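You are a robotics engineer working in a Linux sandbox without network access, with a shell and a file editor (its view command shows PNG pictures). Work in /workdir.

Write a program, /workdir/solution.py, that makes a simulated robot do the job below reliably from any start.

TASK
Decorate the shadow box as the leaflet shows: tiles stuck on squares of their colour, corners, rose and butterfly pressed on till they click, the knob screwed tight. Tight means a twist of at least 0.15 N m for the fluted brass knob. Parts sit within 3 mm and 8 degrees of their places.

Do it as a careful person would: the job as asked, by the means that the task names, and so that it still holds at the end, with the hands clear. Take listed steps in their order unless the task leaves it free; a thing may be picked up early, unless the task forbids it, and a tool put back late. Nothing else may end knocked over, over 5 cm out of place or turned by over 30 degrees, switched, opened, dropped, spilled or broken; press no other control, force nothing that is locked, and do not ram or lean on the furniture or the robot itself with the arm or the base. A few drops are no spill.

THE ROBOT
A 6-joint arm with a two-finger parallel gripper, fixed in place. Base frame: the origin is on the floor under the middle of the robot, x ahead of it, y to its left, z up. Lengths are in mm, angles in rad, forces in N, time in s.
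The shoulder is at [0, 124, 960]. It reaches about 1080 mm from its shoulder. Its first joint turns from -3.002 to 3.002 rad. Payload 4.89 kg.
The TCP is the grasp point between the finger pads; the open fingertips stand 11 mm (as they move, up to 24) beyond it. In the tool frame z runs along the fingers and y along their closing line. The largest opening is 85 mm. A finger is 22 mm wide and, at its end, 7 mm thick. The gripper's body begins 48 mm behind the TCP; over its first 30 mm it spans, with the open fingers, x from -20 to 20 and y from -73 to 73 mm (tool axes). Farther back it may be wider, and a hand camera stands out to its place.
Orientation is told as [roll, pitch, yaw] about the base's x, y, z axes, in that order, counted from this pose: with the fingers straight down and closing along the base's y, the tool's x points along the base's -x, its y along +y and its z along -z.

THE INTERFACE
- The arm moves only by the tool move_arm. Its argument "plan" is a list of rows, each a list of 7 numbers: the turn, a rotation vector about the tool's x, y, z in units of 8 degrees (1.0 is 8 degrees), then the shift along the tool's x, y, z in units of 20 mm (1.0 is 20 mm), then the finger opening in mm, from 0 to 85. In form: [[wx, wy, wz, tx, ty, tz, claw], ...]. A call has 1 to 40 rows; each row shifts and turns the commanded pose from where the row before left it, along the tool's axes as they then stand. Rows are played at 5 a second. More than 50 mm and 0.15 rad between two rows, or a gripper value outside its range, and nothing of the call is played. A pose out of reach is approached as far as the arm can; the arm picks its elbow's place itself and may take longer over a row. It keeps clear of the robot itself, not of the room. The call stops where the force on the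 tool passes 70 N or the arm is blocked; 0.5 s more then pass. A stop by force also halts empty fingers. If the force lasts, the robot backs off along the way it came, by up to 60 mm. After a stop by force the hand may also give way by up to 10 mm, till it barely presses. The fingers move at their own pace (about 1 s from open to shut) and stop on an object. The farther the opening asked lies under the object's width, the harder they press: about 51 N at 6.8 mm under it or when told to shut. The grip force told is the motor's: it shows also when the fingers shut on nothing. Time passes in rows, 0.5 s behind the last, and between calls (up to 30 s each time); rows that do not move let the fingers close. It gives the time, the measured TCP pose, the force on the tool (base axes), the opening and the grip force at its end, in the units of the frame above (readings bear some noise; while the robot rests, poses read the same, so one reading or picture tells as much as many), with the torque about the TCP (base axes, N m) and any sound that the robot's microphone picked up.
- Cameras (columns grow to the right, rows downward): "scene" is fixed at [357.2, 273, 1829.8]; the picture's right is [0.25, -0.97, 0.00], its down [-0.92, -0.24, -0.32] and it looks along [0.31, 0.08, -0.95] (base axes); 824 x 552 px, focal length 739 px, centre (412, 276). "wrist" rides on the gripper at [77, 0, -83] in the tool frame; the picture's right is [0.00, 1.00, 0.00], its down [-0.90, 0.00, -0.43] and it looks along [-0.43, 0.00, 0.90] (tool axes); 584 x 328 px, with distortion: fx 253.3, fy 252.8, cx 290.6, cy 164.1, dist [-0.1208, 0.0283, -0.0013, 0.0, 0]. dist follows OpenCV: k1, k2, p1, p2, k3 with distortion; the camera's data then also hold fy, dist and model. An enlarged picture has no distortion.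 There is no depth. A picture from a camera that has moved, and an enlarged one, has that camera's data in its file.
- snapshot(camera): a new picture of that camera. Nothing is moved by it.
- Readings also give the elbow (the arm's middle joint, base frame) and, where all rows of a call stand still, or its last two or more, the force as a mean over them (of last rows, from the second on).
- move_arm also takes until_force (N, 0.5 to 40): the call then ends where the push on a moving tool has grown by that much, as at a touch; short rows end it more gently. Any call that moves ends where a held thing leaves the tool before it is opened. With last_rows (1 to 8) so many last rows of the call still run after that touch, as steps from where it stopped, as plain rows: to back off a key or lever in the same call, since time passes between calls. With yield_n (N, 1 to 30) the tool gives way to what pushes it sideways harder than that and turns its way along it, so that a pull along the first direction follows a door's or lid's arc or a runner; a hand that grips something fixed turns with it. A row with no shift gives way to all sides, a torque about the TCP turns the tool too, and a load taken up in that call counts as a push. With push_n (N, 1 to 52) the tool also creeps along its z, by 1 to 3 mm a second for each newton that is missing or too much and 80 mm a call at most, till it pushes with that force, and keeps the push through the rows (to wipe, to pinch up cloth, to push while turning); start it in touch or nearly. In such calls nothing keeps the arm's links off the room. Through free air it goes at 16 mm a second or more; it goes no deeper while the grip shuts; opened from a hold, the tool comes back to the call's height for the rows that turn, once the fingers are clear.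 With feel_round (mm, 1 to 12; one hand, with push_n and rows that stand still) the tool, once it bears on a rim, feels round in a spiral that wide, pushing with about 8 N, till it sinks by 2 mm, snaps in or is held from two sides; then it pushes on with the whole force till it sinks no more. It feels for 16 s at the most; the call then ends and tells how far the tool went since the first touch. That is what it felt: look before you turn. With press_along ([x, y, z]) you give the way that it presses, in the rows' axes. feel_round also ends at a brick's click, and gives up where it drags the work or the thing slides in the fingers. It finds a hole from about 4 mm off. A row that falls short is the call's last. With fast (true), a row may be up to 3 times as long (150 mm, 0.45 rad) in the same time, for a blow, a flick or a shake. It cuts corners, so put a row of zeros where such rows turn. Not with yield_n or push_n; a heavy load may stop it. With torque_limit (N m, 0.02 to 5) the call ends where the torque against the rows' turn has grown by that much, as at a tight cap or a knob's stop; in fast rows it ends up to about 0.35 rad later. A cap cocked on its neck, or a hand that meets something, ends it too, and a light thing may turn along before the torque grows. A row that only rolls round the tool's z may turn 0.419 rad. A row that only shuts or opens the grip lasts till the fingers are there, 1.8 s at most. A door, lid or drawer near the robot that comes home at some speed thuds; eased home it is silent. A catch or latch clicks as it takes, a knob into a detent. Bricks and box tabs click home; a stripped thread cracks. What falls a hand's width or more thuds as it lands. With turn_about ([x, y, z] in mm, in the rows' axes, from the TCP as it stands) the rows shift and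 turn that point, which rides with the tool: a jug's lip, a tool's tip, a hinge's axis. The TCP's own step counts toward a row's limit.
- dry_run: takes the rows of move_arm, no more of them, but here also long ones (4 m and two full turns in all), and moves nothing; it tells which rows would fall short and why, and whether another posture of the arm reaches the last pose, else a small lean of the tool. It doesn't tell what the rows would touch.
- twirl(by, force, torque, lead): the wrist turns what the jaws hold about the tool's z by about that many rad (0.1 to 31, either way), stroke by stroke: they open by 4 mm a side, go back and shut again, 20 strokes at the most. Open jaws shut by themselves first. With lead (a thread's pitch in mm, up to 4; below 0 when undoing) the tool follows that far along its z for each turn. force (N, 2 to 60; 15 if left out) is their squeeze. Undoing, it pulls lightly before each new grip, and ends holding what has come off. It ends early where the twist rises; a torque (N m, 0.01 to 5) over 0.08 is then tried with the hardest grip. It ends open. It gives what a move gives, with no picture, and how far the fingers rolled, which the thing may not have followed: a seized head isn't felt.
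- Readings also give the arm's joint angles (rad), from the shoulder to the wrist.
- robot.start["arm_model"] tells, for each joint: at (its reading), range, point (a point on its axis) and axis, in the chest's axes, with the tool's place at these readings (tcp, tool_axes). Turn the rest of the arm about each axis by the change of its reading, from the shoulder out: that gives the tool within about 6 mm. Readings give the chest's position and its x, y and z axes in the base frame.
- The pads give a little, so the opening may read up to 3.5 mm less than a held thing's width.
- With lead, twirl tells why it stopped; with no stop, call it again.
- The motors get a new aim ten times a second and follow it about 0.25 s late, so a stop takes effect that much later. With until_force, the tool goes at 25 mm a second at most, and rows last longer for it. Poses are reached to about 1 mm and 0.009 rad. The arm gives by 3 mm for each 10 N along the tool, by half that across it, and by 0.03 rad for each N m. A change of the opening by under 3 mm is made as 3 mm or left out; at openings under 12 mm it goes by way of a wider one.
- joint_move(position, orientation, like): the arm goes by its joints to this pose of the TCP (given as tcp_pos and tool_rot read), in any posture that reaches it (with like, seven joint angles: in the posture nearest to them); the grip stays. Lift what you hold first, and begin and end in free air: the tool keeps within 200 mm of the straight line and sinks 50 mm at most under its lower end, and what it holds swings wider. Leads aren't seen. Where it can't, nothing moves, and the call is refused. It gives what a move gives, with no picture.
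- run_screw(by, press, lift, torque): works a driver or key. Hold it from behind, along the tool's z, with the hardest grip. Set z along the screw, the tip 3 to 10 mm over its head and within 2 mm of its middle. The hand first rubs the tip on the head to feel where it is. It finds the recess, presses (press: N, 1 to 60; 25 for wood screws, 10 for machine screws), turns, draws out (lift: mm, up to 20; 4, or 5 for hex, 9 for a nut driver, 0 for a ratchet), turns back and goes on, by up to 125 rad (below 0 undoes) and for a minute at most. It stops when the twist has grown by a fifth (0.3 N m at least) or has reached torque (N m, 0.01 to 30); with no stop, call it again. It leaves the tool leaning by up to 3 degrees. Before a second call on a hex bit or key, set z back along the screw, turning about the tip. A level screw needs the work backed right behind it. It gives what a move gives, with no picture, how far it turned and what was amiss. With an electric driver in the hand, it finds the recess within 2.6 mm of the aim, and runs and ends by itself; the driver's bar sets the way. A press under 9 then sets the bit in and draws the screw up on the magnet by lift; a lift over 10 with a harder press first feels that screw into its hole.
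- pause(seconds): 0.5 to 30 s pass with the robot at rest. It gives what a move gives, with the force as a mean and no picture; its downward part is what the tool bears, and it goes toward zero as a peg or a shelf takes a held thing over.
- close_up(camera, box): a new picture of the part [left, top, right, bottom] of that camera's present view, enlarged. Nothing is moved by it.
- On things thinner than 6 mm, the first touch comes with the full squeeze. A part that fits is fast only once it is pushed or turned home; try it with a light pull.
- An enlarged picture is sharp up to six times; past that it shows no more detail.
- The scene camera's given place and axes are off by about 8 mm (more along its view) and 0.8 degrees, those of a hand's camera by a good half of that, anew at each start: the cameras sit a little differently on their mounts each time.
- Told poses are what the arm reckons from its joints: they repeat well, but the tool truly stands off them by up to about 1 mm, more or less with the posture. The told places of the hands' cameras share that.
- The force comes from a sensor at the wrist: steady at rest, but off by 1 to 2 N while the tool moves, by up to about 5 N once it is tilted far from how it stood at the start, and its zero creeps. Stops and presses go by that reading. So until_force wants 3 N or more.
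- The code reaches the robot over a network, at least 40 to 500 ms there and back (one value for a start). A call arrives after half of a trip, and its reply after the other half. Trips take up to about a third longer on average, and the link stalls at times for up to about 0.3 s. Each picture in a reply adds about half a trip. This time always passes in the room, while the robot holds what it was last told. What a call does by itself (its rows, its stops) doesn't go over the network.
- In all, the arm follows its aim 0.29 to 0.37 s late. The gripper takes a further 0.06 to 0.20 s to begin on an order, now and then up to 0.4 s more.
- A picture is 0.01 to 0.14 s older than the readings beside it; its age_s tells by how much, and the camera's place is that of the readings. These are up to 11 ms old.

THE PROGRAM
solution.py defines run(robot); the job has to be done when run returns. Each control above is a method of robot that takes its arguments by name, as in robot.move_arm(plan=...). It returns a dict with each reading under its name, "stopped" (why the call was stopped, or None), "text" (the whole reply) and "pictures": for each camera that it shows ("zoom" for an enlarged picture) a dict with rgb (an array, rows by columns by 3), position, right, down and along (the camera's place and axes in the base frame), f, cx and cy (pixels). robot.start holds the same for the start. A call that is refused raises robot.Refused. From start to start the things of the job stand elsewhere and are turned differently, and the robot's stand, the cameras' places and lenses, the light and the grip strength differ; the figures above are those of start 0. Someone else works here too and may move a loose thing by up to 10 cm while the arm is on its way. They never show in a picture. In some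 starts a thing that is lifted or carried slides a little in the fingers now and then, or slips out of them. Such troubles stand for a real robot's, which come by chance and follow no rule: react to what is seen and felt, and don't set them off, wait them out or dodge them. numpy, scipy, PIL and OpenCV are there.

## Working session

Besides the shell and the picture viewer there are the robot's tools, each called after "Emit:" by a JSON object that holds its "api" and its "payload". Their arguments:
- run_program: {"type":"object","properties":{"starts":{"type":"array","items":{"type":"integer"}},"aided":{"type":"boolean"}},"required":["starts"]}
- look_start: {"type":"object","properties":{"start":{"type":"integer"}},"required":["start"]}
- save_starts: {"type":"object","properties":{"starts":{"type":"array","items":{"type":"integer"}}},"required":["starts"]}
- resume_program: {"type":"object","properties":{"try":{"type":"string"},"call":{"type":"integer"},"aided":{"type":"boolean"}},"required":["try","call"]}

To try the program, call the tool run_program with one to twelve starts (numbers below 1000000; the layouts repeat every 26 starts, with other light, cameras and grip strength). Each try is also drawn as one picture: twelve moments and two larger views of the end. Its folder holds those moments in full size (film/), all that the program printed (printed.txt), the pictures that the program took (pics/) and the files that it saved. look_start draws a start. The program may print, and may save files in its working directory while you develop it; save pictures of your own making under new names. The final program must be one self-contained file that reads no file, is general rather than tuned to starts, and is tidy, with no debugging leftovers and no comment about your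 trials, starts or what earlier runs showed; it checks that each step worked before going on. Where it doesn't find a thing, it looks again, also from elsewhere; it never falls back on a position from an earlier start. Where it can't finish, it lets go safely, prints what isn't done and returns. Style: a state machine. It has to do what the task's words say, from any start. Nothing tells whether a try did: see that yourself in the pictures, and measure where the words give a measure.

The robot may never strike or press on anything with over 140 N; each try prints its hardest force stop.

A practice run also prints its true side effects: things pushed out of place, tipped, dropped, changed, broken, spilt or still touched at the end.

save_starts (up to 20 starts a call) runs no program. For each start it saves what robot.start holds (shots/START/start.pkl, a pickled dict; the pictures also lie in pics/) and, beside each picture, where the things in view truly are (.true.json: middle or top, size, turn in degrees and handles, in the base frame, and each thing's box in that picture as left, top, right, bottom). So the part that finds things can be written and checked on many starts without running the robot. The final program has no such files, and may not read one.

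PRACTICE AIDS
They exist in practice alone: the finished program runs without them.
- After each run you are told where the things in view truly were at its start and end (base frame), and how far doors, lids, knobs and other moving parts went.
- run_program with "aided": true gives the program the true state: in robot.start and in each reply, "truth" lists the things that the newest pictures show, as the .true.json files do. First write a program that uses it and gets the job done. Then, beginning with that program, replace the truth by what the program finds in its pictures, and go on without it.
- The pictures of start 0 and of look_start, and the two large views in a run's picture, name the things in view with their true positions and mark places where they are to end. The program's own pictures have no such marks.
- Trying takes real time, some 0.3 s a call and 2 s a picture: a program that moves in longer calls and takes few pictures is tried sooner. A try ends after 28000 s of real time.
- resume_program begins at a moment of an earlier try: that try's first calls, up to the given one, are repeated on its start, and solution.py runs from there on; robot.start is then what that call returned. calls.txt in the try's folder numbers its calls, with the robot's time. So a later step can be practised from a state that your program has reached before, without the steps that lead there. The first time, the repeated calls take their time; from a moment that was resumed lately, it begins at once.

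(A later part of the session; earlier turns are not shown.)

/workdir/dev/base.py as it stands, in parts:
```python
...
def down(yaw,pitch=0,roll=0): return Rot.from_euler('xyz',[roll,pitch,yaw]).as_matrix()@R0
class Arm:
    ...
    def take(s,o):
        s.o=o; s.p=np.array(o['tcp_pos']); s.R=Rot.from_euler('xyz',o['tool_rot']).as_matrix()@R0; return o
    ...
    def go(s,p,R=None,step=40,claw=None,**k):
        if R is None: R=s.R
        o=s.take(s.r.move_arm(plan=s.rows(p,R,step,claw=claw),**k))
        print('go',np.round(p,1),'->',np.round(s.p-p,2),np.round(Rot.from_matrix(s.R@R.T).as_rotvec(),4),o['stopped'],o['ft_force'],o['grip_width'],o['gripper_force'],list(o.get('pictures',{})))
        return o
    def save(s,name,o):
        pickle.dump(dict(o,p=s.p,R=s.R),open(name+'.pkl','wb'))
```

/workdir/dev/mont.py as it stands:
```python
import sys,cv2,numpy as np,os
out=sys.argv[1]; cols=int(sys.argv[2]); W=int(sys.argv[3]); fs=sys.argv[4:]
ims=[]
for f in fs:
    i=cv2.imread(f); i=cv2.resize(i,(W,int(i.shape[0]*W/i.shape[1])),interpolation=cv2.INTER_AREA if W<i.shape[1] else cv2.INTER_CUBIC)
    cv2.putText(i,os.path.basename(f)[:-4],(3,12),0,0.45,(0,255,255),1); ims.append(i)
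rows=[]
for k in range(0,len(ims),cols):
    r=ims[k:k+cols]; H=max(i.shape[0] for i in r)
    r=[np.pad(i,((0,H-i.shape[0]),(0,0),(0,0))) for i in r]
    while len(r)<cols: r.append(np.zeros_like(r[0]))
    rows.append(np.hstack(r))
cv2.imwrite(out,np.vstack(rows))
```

View /workdir/tmp/a.png

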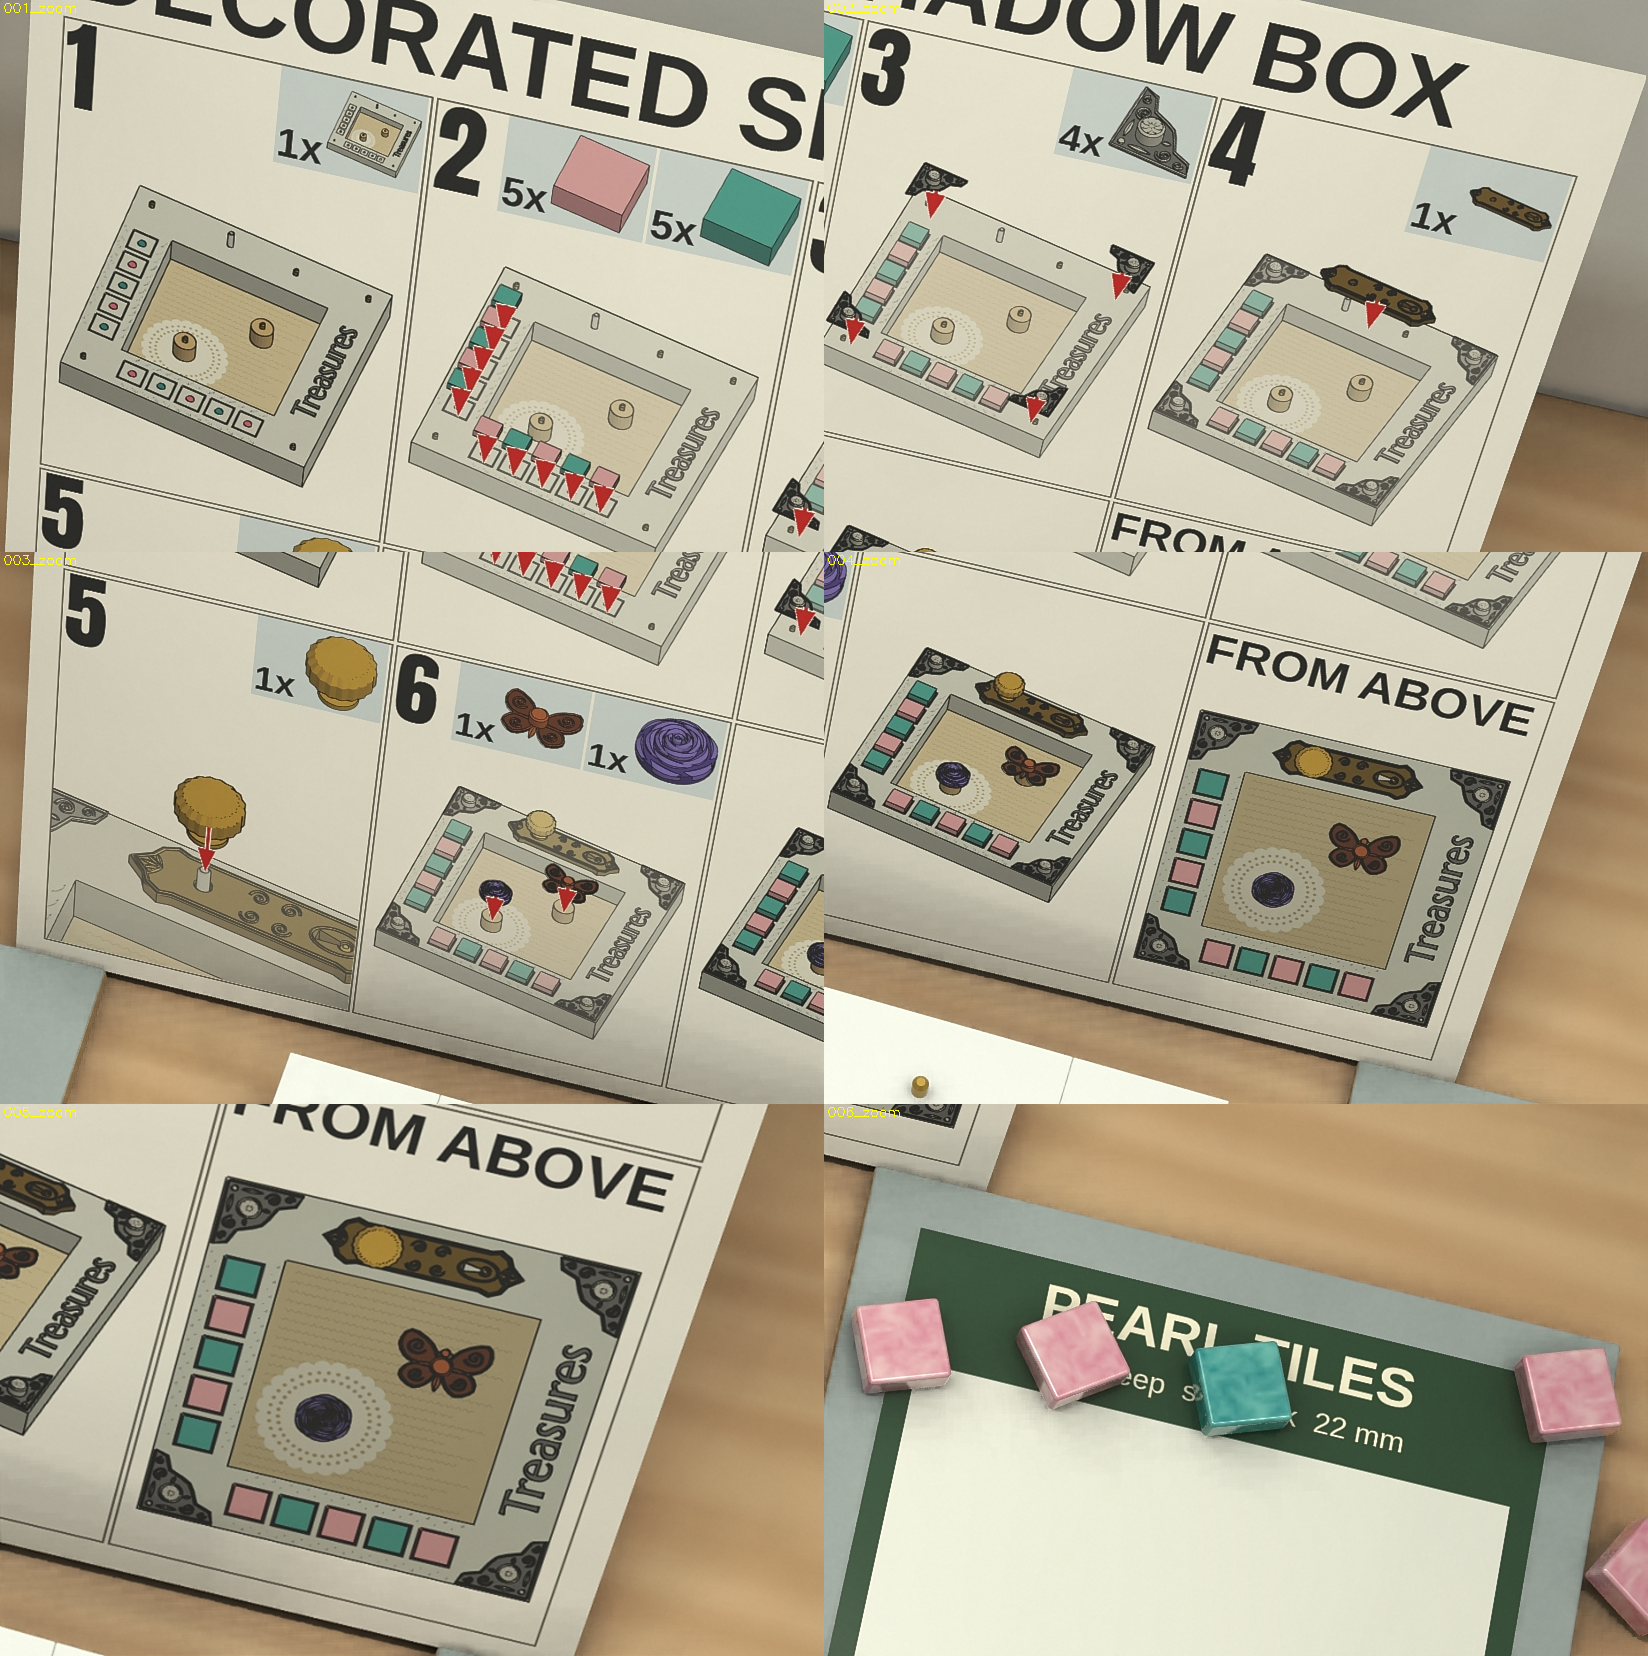

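View /workdir/tmp/b.png

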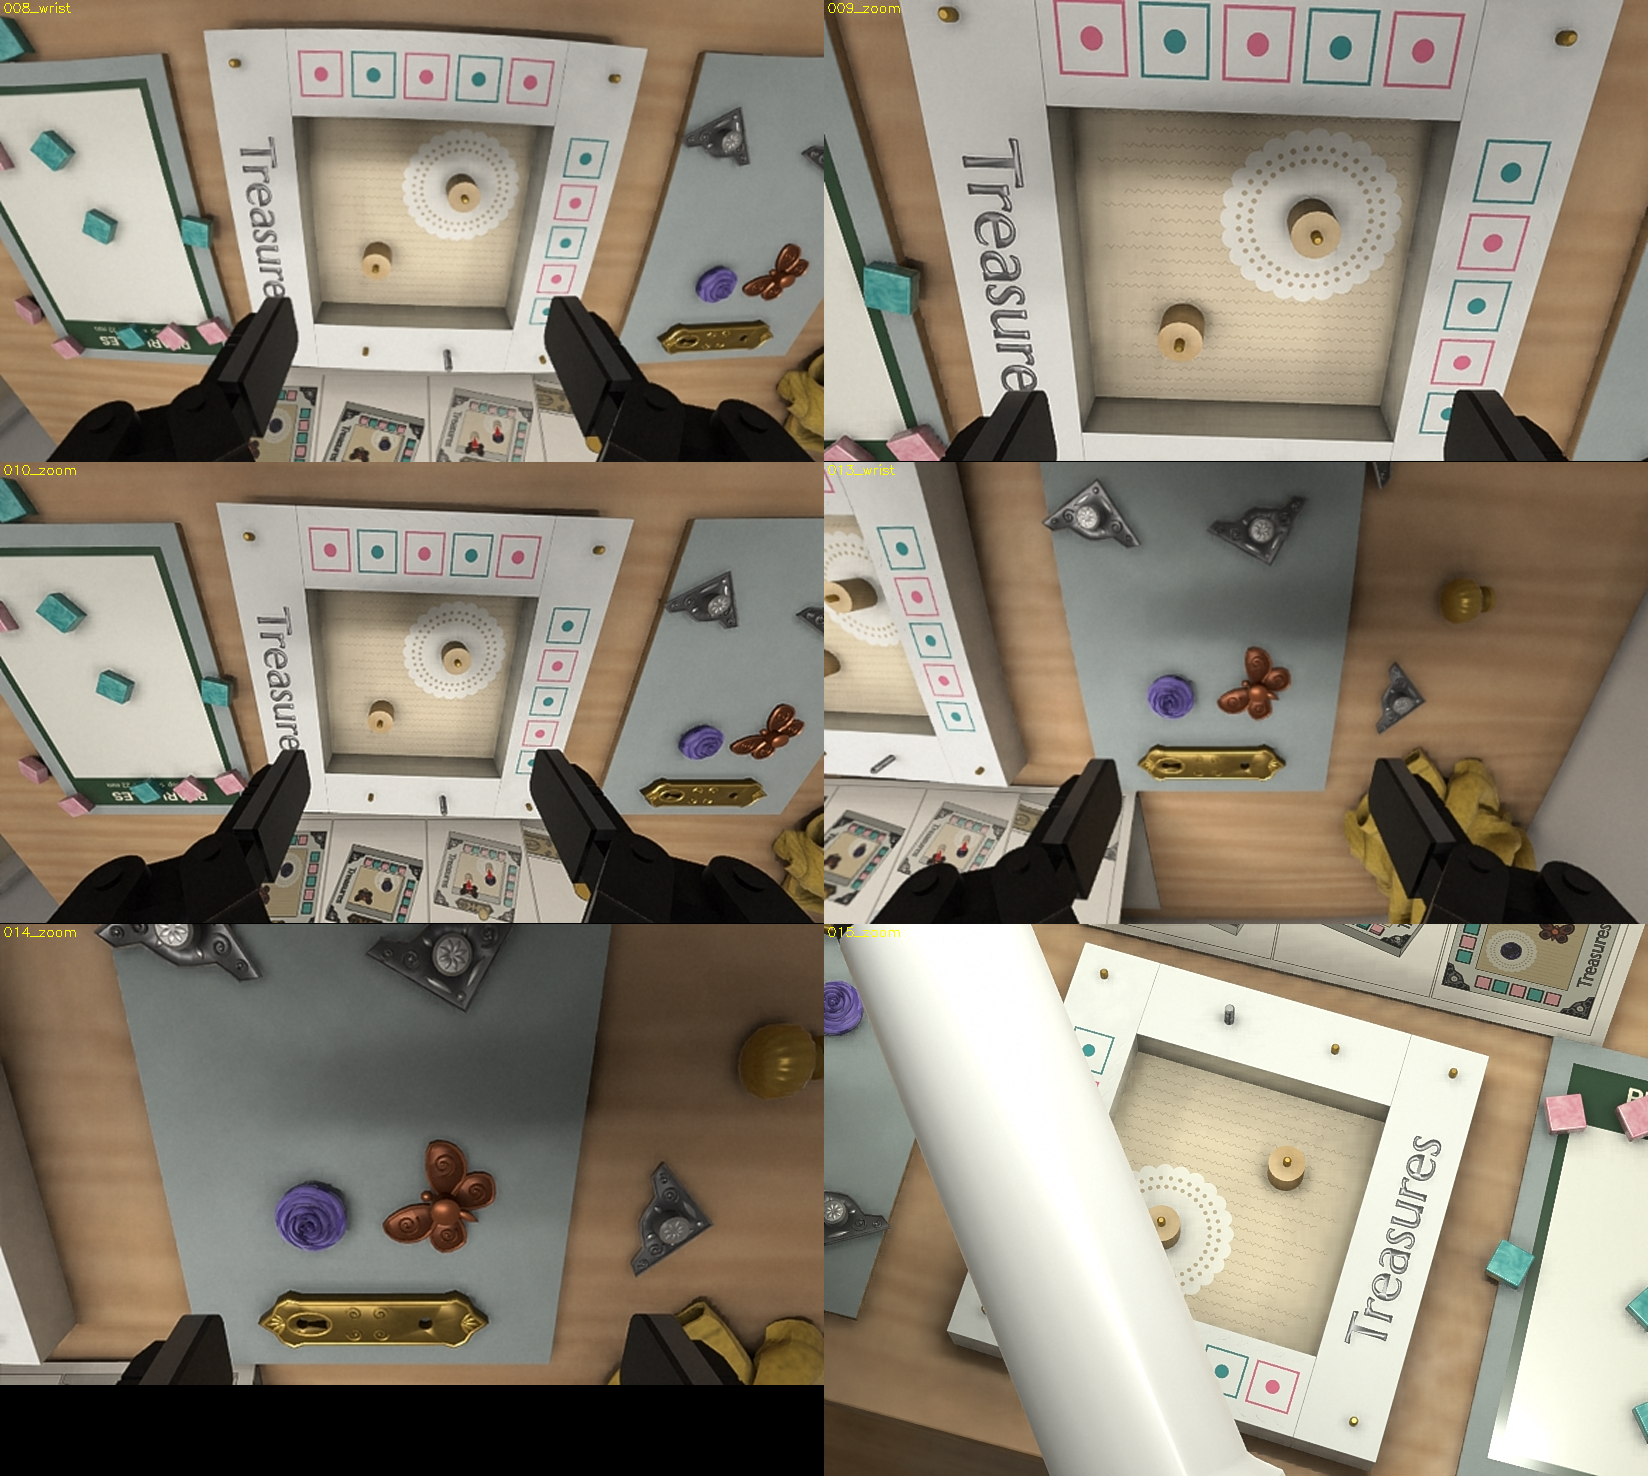

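```bash
cd /workdir; cat >> dev/base.py <<'EOF'
CAMP=np.array([77,0,-83.]); CAMR=np.array([[0,1,0],[-0.9029,0,-0.4299],[-0.4299,0,0.9029]])
def wrist_px(a,P):
    q=CAMR@(a.R.T@(np.array(P,float)-a.p)-CAMP); x,y=q[:2]/q[2]; r=x*x+y*y; k=1-0.1208*r+0.0283*r*r
    return np.array([290.6+253.3*x*k,164.1+252.8*y*k]),q[2]
def zoom(a,P,half,name):
    c,d=wrist_px(a,P); h=min(163,max(27.5,253*half/d)); w=h*584/328
    c[0]=np.clip(c[0],w,584-w); c[1]=np.clip(c[1],h,328-h)
    o=a.r.close_up(camera='wrist',box=[float(c[0]-w),float(c[1]-h),float(c[0]+w),float(c[1]+h)]); a.save(name,o); return o
def still(a,n=1,claw=None):
    if claw is not None: a.claw=claw
    o=a.take(a.r.move_arm(plan=[[0,0,0,0,0,0,a.claw]]*n)); print('  still',o['clock'],o['tcp_pos'],o['tool_rot'],o['ft_force'],o['grip_width'],o['gripper_force']); return o
def view(a,P,dist,R,half,name):
    c=R@CAMP; al=R@CAMR[2]
    a.go(np.array(P)-al*dist-c,R); still(a); return zoom(a,P,half,name)
EOF
cat dev/base.py > solution.py; cat >> solution.py <<'EOF'
def run(robot):
    import time
    a=Arm(robot)
    t=time.time()
    a.go([640,339,900],down(0)); still(a); still(a); still(a,5)
    a.go([640,639,900],down(0)); still(a); still(a); still(a,5)
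    a.go([640,639,900],down(0)); still(a)
    a.go([640,339,900],down(0)); 
    for i in range(3): o=a.take(robot.pause(seconds=0.5)); print(o['tcp_pos'],o['tool_rot'])
    a.go([640,339,900],down(0)); a.go([640,339,900],down(0)); a.go([640,339,900],down(0))
    a.go([640,339.3,900],down(0));a.go([640,339.6,900],down(0));a.go([640,340,900],down(0))
    print('t',time.time()-t); t=time.time()
    for nm,P,h in [('cor',[606,664,744],42),('knob',[657,810,744],25),('rose',[722,616,745],25),('but',[718,676,745],42),('trim',[795,630,742],45)]:
        view(a,P,170,down(0),h,nm+'0')
        view(a,P,170,down(0,0.444),h,nm+'1')
        view(a,P,170,down(0,-0.6),h,nm+'2')
        a.go(a.p+[0,0,40],down(0))
    print('t',time.time()-t); t=time.time()
    a.go([640,500,900],down(0))
    for nm,P,h in [('stud',[773,365,770],20),('pin',[773,295,765],20),('post',[640,370,755],20),('post2',[700,305,755],20),('cpin',[572,445,765],20),('tile',[674,81,745],20)]:
        view(a,P,170,down(0),h,nm+'0')
        view(a,P,170,down(0,-0.6),h,nm+'2')
        a.go(a.p+[0,0,40],down(0))
EOF
```

```text
(no output)
```

Emit:
{"api": "run_program", "payload": {"starts": [0], "aided": true}}

```text
start 0: the program ran to its end; ended at 146 s after 113 calls; force stops 0; side effects: none; picture: runs/005_start0/film.png
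truly, at the start (base frame, mm): gessoed shadow box middle [673.0, 339.0, 758.0], turned -92.0 degrees; teal pearl tile middle [536.0, 57.0, 734.0], turned -75.0 degrees; pink pearl tile middle [779.0, 154.0, 743.0], turned 111.0 degrees; teal pearl tile middle [611.0, 66.0, 743.0], turned 127.0 degrees; pink pearl tile middle [810.0, -17.0, 743.0], turned -69.0 degrees; teal pearl tile middle [790.0, 66.0, 743.0], turned -69.0 degrees; pink pearl tile middle [614.0, 10.0, 743.0], turned 95.0 degrees; teal pearl tile middle [679.0, 167.0, 743.0], turned 75.0 degrees; pink pearl tile middle [788.0, 110.0, 743.0], turned 36.0 degrees; teal pearl tile middle [674.0, 81.0, 743.0], turned 56.0 degrees; pink pearl tile middle [768.0, -45.0, 738.0], turned 151.0 degrees; filigree corner middle [615.0, 559.0, 744.0], turned -60.0 degrees; filigree corner middle [606.0, 664.0, 744.0], turned 151.0 degrees; filigree corner middle [741.0, 772.0, 736.0], turned -137.0 degrees; filigree corner middle [559.0, 753.0, 737.0], turned 26.0 degrees; brass keyhole trim middle [795.0, 630.0, 742.0], turned -90.0 degrees
truly, at the end (base frame, mm): gessoed shadow box middle [673.0, 339.0, 758.0], turned -92.0 degrees; teal pearl tile middle [536.0, 57.0, 734.0], turned -75.0 degrees; pink pearl tile middle [779.0, 154.0, 743.0], turned 111.0 degrees; teal pearl tile middle [611.0, 66.0, 743.0], turned 127.0 degrees; pink pearl tile middle [810.0, -17.0, 743.0], turned -69.0 degrees; teal pearl tile middle [790.0, 66.0, 743.0], turned -69.0 degrees; pink pearl tile middle [614.0, 10.0, 743.0], turned 95.0 degrees; teal pearl tile middle [679.0, 167.0, 743.0], turned 75.0 degrees; pink pearl tile middle [788.0, 110.0, 743.0], turned 36.0 degrees; teal pearl tile middle [674.0, 81.0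, 743.0], turned 56.0 degrees; filigree corner middle [615.0, 559.0, 744.0], turned -60.0 degrees; filigree corner middle [606.0, 664.0, 744.0], turned 151.0 degrees; filigree corner middle [741.0, 772.0, 736.0], turned -137.0 degrees; filigree corner middle [559.0, 753.0, 737.0], turned 26.0 degrees; brass keyhole trim middle [795.0, 630.0, 742.0], turned -90.0 degrees; fluted brass knob middle [657.0, 810.0, 744.0], turned -175.0 degrees
, 0.3] 85.3 0.0
go [736.5 364.6 870.3] -> [-1.   0.8  0.2] [ 0.002 -0.005  0.   ] None [-0.1, -0.3, -0.1] 85.3 0.2 []
go [776.9 295.  835.5] -> [ 0.68 -0.6   0.01] [0.    0.004 0.   ] None [0.3, -0.3, 0.4] 85.3 0.1 []
  still 103.2 [777.6, 294.4, 835.4] [-0.002, 0.004, 0.0] [0.1, -0.3, 0.4] 85.3 0.1
go [736.4 295.  825.4] -> [ 0.57  0.3  -0.09] [0.0033 0.002  0.0023] None [0.5, -1.4, 0.2] 85.3 0.0 []
  still 106.6 [737.1, 295.3, 825.5] [0.002, -0.597, 0.0] [0.3, -1.5, 0.3] 85.3 0.0
go [737.1 295.3 865.5] -> [-0.4  0.1  0.2] [-0.002 -0.007  0.002] None [0.3, -0.4, -0.5] 85.3 0.1 []
go [643.9 370.  825.5] -> [ 0.08 -0.2   0.01] [-0.005 -0.     0.002] None [0.0, -0.5, 0.3] 85.3 0.1 []
  still 111.8 [643.9, 369.9, 825.4] [-0.004, 0.002, 0.002] [0.2, -0.6, 0.5] 85.3 0.1
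go [603.4 370.  815.4] -> [0.07 0.2  0.01] [ 0.0041  0.001  -0.0012] None [0.0, -1.9, 0.0] 85.3 0.0 []
  still 115.4 [603.4, 370.4, 815.3] [0.007, -0.599, -0.005] [0.4, -1.7, -0.1] 85.3 0.0
go [603.4 370.4 855.3] -> [-0.3 -1.  -0.1] [-0.002  0.    -0.002] None [0.4, -0.3, 0.1] 85.3 0.0 []
go [703.9 305.  825.5] -> [0.28 0.1  0.01] [-0.002  0.002 -0.002] None [0.1, -0.5, 0.0] 85.3 0.0 []
  still 120.8 [703.9, 305.1, 825.3] [-0.002, 0.0, -0.002] [-0.1, -0.4, 0.2] 85.3 0.0
go [663.4 305.  815.4] -> [0.47 0.   0.91] [ 0.0017 -0.      0.0011] None [-0.4, -1.3, 0.1] 85.3 0.1 []
  still 124.2 [663.9, 305.0, 816.0] [0.0, -0.599, 0.0] [-0.2, -1.2, 0.2] 85.3 0.0
go [663.9 305.  856. ] -> [-0.5  0.1  0.2] [-0.002 -0.004 -0.   ] None [0.0, -0.2, -0.4] 85.3 0.1 []
go [575.9 445.  835.5] -> [-0.02  0.4  -0.19] [ 0.004 -0.002 -0.001] None [0.3, -0.8, -0.1] 85.3 0.0 []
  still 129.7 [576.2, 445.3, 835.5] [0.005, 0.0, 0.0] [0.3, -1.0, 0.2] 85.3 0.0
go [535.4 445.  825.4] -> [-0.03  0.    0.61] [-0.0041  0.003   0.0022] None [-0.1, -1.4, -0.1] 85.3 0.0 []
  still 133.2 [535.5, 445.1, 825.7] [-0.006, -0.595, 0.005] [-0.1, -1.3, -0.3] 85.3 0.0
go [535.5 445.1 865.7] -> [-0.7 -0.2  0. ] [ 0.003 -0.005  0.003] None [-0.3, 0.4, 0.4] 85.3 0.1 []
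go [677.9  81.  815.5] -> [-1.32 -0.4  -0.09] [ 0.005  0.005 -0.003] None [-0.4, -0.3, -0.1] 85.3 0.1 []
  still 139.7 [676.5, 80.6, 815.3] [0.001, 0.003, -0.004] [-0.4, -0.2, 0.1] 85.3 0.1
go [637.4  81.  805.4] -> [ 0.27 -0.4   0.31] [-0.0025  0.001   0.0013] None [0.3, -1.5, -0.4] 85.3 0.2 []
  still 143.2 [637.8, 80.4, 805.5] [-0.002, -0.6, 0.005] [0.3, -1.5, -0.5] 85.3 0.1
go [637.8  80.4 845.5] -> [-0.8  0.4 -0.4] [-0.    -0.004 -0.002] None [0.0, -0.5, -0.2] 85.3 0.1 []
```

```bash
cd /workdir; head -42 runs/005_start0/printed.txt; P=runs/005_start0/pics; python3 dev/mont.py tmp/a.png 3 584 $(ls $P/*zoom.png | head -15); python3 dev/mont.py tmp/b.png 4 440 $(ls $P/*zoom.png | tail -12)
```

```text
go [640 339 900] -> [ 0.9 -0.9 -0.2] [-0.     0.004  0.002] None [-0.2, 0.0, 0.0] 85.3 0.1 []
  still 3.0 [640.6, 338.1, 900.1] [0.0, 0.0, 0.002] [-0.4, -0.2, 0.2] 85.3 0.1
  still 4.1 [640.6, 338.1, 900.1] [0.0, 0.002, 0.002] [-0.2, 0.1, 0.1] 85.3 0.1
  still 6.1 [640.6, 338.1, 900.1] [0.0, 0.002, 0.002] [-0.3, -0.3, 0.0] 85.3 0.1
go [640 639 900] -> [ 0.2  0.5 -0.4] [-0.002  0.002  0.002] None [0.0, -0.3, 0.1] 85.3 0.0 []
  still 9.8 [640.6, 639.3, 900.8] [0.0, 0.002, 0.002] [-0.2, -0.5, -0.3] 85.3 0.0
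  still 11.0 [640.6, 639.3, 900.7] [0.0, 0.002, 0.002] [0.1, -0.6, 0.1] 85.3 0.0
  still 12.9 [640.6, 639.3, 900.8] [0.0, 0.002, 0.002] [-0.3, -0.5, -0.1] 85.3 0.1
go [640 639 900] -> [ 0.   0.2 -0.2] [ 0.002 -0.005 -0.005] None [0.2, 0.1, 0.1] 85.3 0.0 []
  still 15.3 [640.1, 639.1, 899.7] [0.002, -0.004, -0.005] [-0.1, 0.0, 0.2] 85.3 0.0
go [640 339 900] -> [ 0.4 -0.2  0.5] [0.    0.    0.005] None [0.0, 0.3, -0.2] 85.3 0.1 []
[640.3, 339.0, 900.2] [-0.003, 0.0, 0.005]
[640.3, 339.0, 900.3] [-0.003, 0.0, 0.005]
[640.3, 339.0, 900.3] [-0.003, 0.0, 0.005]
go [640 339 900] -> [0.4 0.  0.3] [-0.003  0.    -0.004] None [0.3, 0.3, 0.1] 85.3 0.1 []
go [640 339 900] -> [-0.7 -0.3  0. ] [ 0.005  0.002 -0.004] None [0.0, 0.2, 0.5] 85.3 0.0 []
go [640 339 900] -> [ 0.2 -0.2  0.2] [-0.003 -0.     0.005] None [0.1, -0.2, -0.1] 85.3 0.0 []
go [640.  339.3 900. ] -> [ 0.1  1.  -1. ] [ 0.005  0.002 -0.003] None [-0.2, -0.7, 0.2] 85.3 0.1 []
go [640.  339.6 900. ] -> [ 0.2 -0.4  0.2] [-0.003 -0.     0.005] None [0.0, -0.3, 0.3] 85.3 0.1 []
go [640 340 900] -> [0.  0.  0.3] [-0.004  0.    -0.004] None [0.2, -0.2, 0.4] 85.3 0.1 []
t 18.693422079086304
go [609.9 664.  814.5] -> [ 0.68 -0.7   2.01] [ 0.007 -0.002  0.004] None [0.1, -0.5, 0.2] 85.3 0.2 []
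  still 34.3 [608.9, 664.5, 816.6] [0.007, -0.002, 0.004] [-0.1, -0.2, 0.3] 85.3 0.2
go [639.8 664.  806. ] -> [-11.12  -0.9    3.22] [ 0.0036 -0.168  -0.0034] None [-0.4, 0.6, 0.4] 85.3 0.1 []
  still 37.5 [628.6, 663.1, 808.9] [0.002, 0.277, 0.0] [-0.2, 0.1, 0.4] 85.3 0.1
go [569.4 664.  804.4] -> [-0.53 -0.5   0.31] [ 0.0017  0.005  -0.0039] None [0.5, -1.8, 0.3] 85.3 0.1 []
  still 41.5 [569.0, 663.6, 804.7] [0.0, -0.595, -0.005] [0.3, -1.4, -0.1] 85.3 0.0
go [569.  663.6 844.7] -> [-0.3  0.7 -0.3] [ 0.002 -0.003  0.003] None [0.0, 0.1, 0.6] 85.3 0.1 []
go [660.9 810.  814.5] -> [-47.52 -75.4   15.61] [ 0.003 -0.003  0.003] None [-0.3, -0.4, 0.4] 85.3 0.1 []
  still 46.6 [613.6, 734.6, 830.0] [0.003, -0.003, 0.003] [0.2, -0.2, 0.4] 85.3 0.0
go [690.8 810.  806. ] -> [-77.32 -75.4   24.02] [ 0.0036 -0.447   0.0023] None [0.0, -0.5, 0.4] 85.3 0.2 []
  still 49.3 [613.5, 734.6, 830.0] [0.003, -0.003, 0.003] [-0.2, -0.2, 0.5] 85.3 0.1
go [620.4 810.  804.4] -> [ 0.17  0.   -0.59] [0.0016 0.003  0.0051] None [-0.2, -1.5, -0.4] 85.3 0.0 []
  still 53.0 [620.5, 809.9, 804.0] [0.003, -0.599, 0.002] [-0.3, -1.6, -0.2] 85.3 0.1
go [620.5 809.9 844. ] -> [ -0.8  -1.5 -33.3] [ 0.0093 -0.494   0.0005] None [0.3, -1.1, -0.4] 85.3 0.0 []
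go [725.9 616.  815.5] -> [-0.22 -0.2   1.31] [ 0.003 -0.002  0.003] None [-0.1, -0.4, 0.0] 85.3 0.0 []
  still 58.2 [725.3, 616.0, 816.5] [0.0, -0.002, 0.003] [-0.2, -0.2, 0.3] 85.3 0.0
go [755.8 616.  807. ] -> [-27.02  -0.6    7.52] [-0.0016 -0.385   0.0025] None [0.2, 0.5, 0.5] 85.3 0.2 []
  still 60.9 [728.7, 615.4, 814.7] [-0.002, 0.059, 0.003] [0.3, 0.5, 0.2] 85.3 0.0
go [685.4 616.  805.4] -> [ 0.47 -0.2  -0.09] [ 0.0017  0.005  -0.0009] None [0.3, -1.3, 0.5] 85.3 0.2 []
  still 64.5 [686.0, 615.8, 805.6] [0.0, -0.595, -0.002] [0.1, -1.1, 0.4] 85.3 0.1
go [686.  615.8 845.6] -> [-0.1  0.  -0.2] [ 0.002 -0.003 -0.002] None [-0.5, 0.0, 0.2] 85.3 0.1 []
```

View /workdir/tmp/a.png

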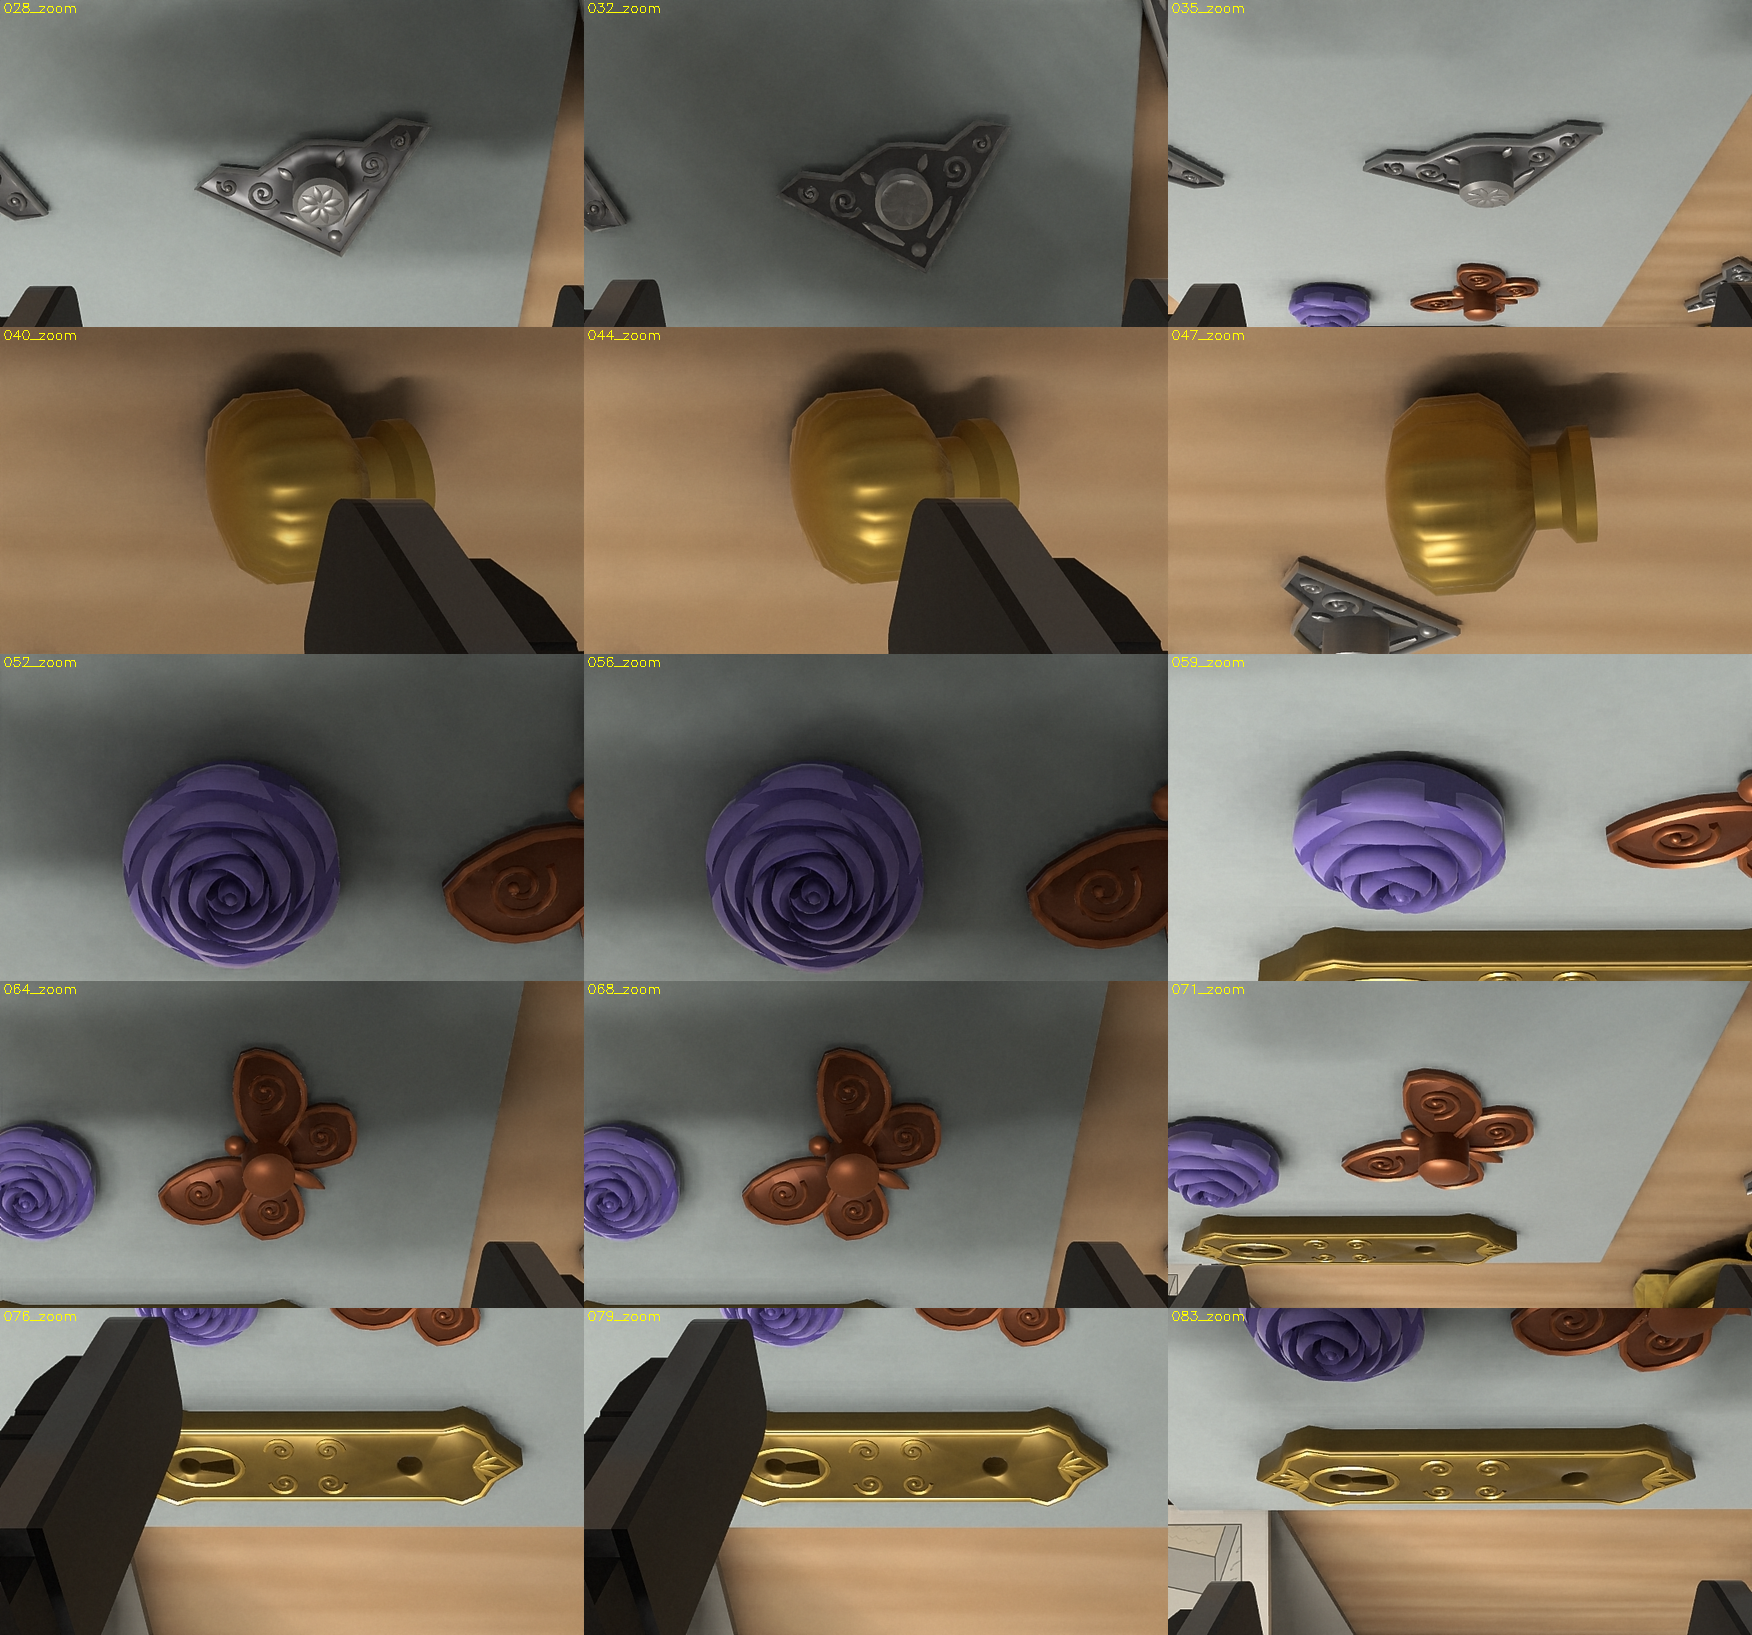

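View /workdir/tmp/b.png

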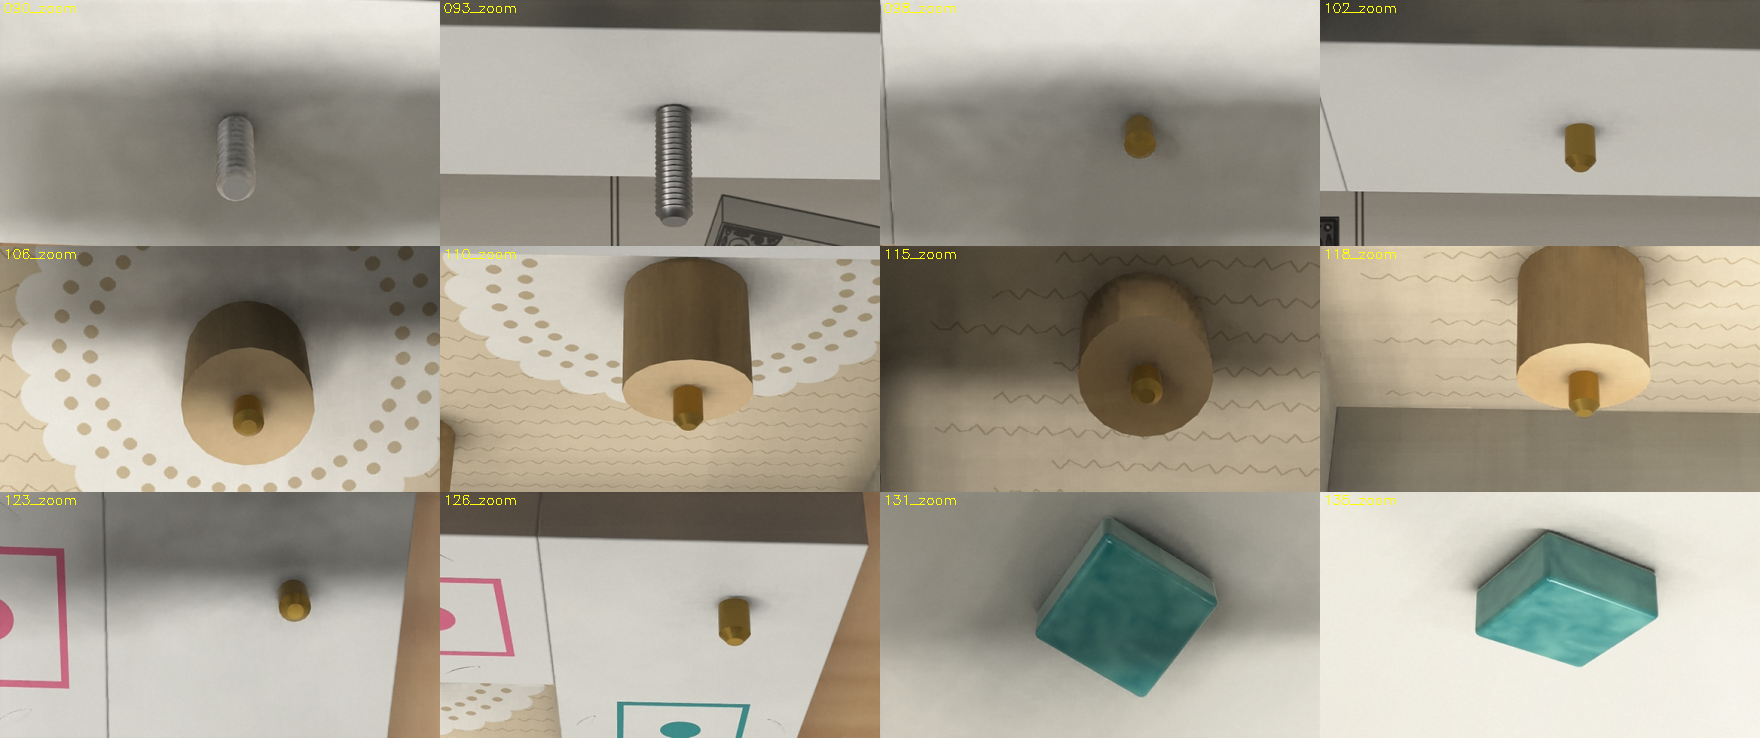

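```bash
cd /workdir; python3 -c "
import json,numpy as np,pickle
for i in range(26):
    t={}
    for c in ('scene','wrist'):
        for x in json.load(open(f'shots/{i}/pics/000_{c}.true.json'))['things']: t[(x['name'],tuple(x['centre']))]=x
    am=pickle.load(open(f'shots/{i}/start.pkl','rb'))['arm_model']
    s=''
    for x in t.values():
        d=np.hypot(x['centre'][0]-60,x['centre'][1])
        if d>890 or x['tilt']>3 or x['name'].split()[-1] in('box','knob','rose','butterfly'): s+=f\" {x['name'].split()[-1]}:{d:.0f}/{x['tilt']}\"
        if x['name'].split()[-1] in('rose','butterfly','knob'): print('     ',x)
    print(i,am['point'][0],s)
"
cat dev/base.py > solution.py; cat >> solution.py <<'EOF'
def run(robot):
    import time
    a=Arm(robot)
    def rel(row,n=1,tail=0,**k):
        o=a.take(robot.move_arm(plan=[row+[a.claw]]*n+[[0]*6+[a.claw]]*tail,**k)); print(row,n,o['clock'],o['tcp_pos'],o['tool_rot'],o['joint angles'],o['ft_force'],o['stopped']); return o
    a.go([640,339,900],down(0)); still(a)
    for i in range(5):
        rel([0,0,0,0.25,0,0]); rel([0,0,0,-0.25,0,0])
    for i in range(8): rel([0,0,0,0.01,0,0])
    for i in range(8): rel([0,0,0,-0.01,0,0])
    for i in range(8): rel([0,0,0,0,0.01,0])
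    for i in range(8): rel([0,0,0,0,-0.01,0])
    for i in range(6): rel([0,0,0,0,0,0.1])
    for i in range(3): rel([0,0,0,0,0,-0.02],10)
    for i in range(3): rel([0,0,0,0,0,0.02],10,until_force=5)
    print(robot.dry_run(plan=[[0,0,0,-20,0,0,85],[0,0,0,20,0,0,85]]))
    print(robot.dry_run(plan=[[0,0,0,-1,0,0,85]]))
    a.go([640,-110,860],down(0))
    for w in (85,60,45,34,28,22,13,0):
        a.go([640,-110,762],down(0),claw=w); still(a,2)
        o=rel([0,0,0,0,0,0.04],35,until_force=4); still(a,3)
        if w in(85,0): print(o['text'])
        a.go([640,-110,780],down(0))
        a.save(f'f{w}',robot.close_up(camera='wrist',box=[146,160,438,324]))
EOF
```

```text
0 [60.0, 0.0, 0.0]  box:700/0 tile:709/16 corner:1029/0 corner:903/20 trim:968/0
1 [60.0, 0.0, 0.0]  box:551/0 tile:544/24 tile:555/24
2 [60.0, 0.0, 0.0]  box:624/0 tile:530/24 tile:412/33 corner:968/0 corner:672/11 trim:963/6
3 [60.0, 0.0, 0.0]  box:663/0 tile:679/19 tile:601/20 tile:615/16 tile:738/18 corner:937/0 trim:1010/7
4 [60.0, 0.0, 0.0]  box:640/0 tile:753/22 corner:597/18 corner:689/15 trim:874/12
5 [60.0, 0.0, 0.0]  box:669/0 tile:455/27 tile:650/26 corner:927/0 corner:860/17 trim:969/7
6 [60.0, 0.0, 0.0]  box:708/0 tile:708/20 corner:904/9 corner:1015/0 trim:1046/7
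7 [60.0, 0.0, 0.0]  box:568/0 tile:460/23 tile:564/16 tile:667/27 tile:612/25 corner:552/15
      {'name': 'fluted brass knob', 'centre': [194.0, 794.0, 746.0], 'size': [30.0, 29.0, 31.0], 'yaw': -48.0, 'tilt': 0, 'foot_top_z': [730.0, 761.0], 'box': [534, 3, 569, 29]}
8 [60.0, 0.0, 0.0]  box:612/0 tile:537/25 knob:805/0
9 [60.0, 0.0, 0.0]  box:643/0 corner:944/0 trim:1003/4
10 [60.0, 0.0, 0.0]  box:635/0 tile:411/26 tile:522/33 tile:456/29 tile:671/28 trim:1020/4
11 [60.0, 0.0, 0.0]  box:672/0 tile:612/26 tile:697/20 tile:527/23 corner:944/0 corner:851/13 corner:1006/0 corner:782/17 trim:1020/0
12 [60.0, 0.0, 0.0]  box:654/0 tile:597/19 tile:679/24 tile:645/25 corner:1008/0 corner:748/18 trim:1037/0
13 [60.0, 0.0, 0.0]  box:603/0 tile:903/25 tile:853/26 tile:632/23 corner:562/26 corner:504/12
14 [60.0, 0.0, 0.0]  box:596/0 corner:963/0 trim:908/0
15 [60.0, 0.0, 0.0]  box:696/0 tile:683/24 corner:890/0 corner:957/0 corner:1053/0 trim:983/0
16 [60.0, 0.0, 0.0]  box:619/0 tile:479/31 tile:677/25 tile:387/23 tile:406/20 tile:578/20 corner:826/19 corner:964/0 trim:999/0
17 [60.0, 0.0, 0.0]  box:584/0 tile:484/30 trim:836/7
18 [60.0, 0.0, 0.0]  box:647/0 tile:388/22 tile:430/18 tile:567/23 tile:598/32 corner:921/0 corner:922/0 trim:967/6
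19 [60.0, 0.0, 0.0]  box:594/0 corner:898/0 corner:937/0 trim:897/0
20 [60.0, 0.0, 0.0]  box:634/0 corner:923/0 corner:966/0 trim:995/10
21 [60.0, 0.0, 0.0]  box:580/0 tile:474/29 tile:747/22 tile:440/21 tile:620/27 tile:613/21 corner:613/14 corner:811/16 trim:921/0
22 [60.0, 0.0, 0.0]  box:630/0 tile:536/20 corner:957/0 corner:897/0 trim:991/0
23 [60.0, 0.0, 0.0]  box:736/0 tile:669/16 tile:491/24 tile:670/25 tile:588/18 corner:916/0 corner:933/0 trim:1001/0
24 [60.0, 0.0, 0.0]  box:690/0 tile:443/15 tile:400/17 tile:396/35 corner:979/0 corner:962/0 trim:1051/0
25 [60.0, 0.0, 0.0]  box:666/0 tile:669/31 tile:437/23 corner:975/0 corner:774/18 corner:934/0 corner:971/0 trim:1006/7
```

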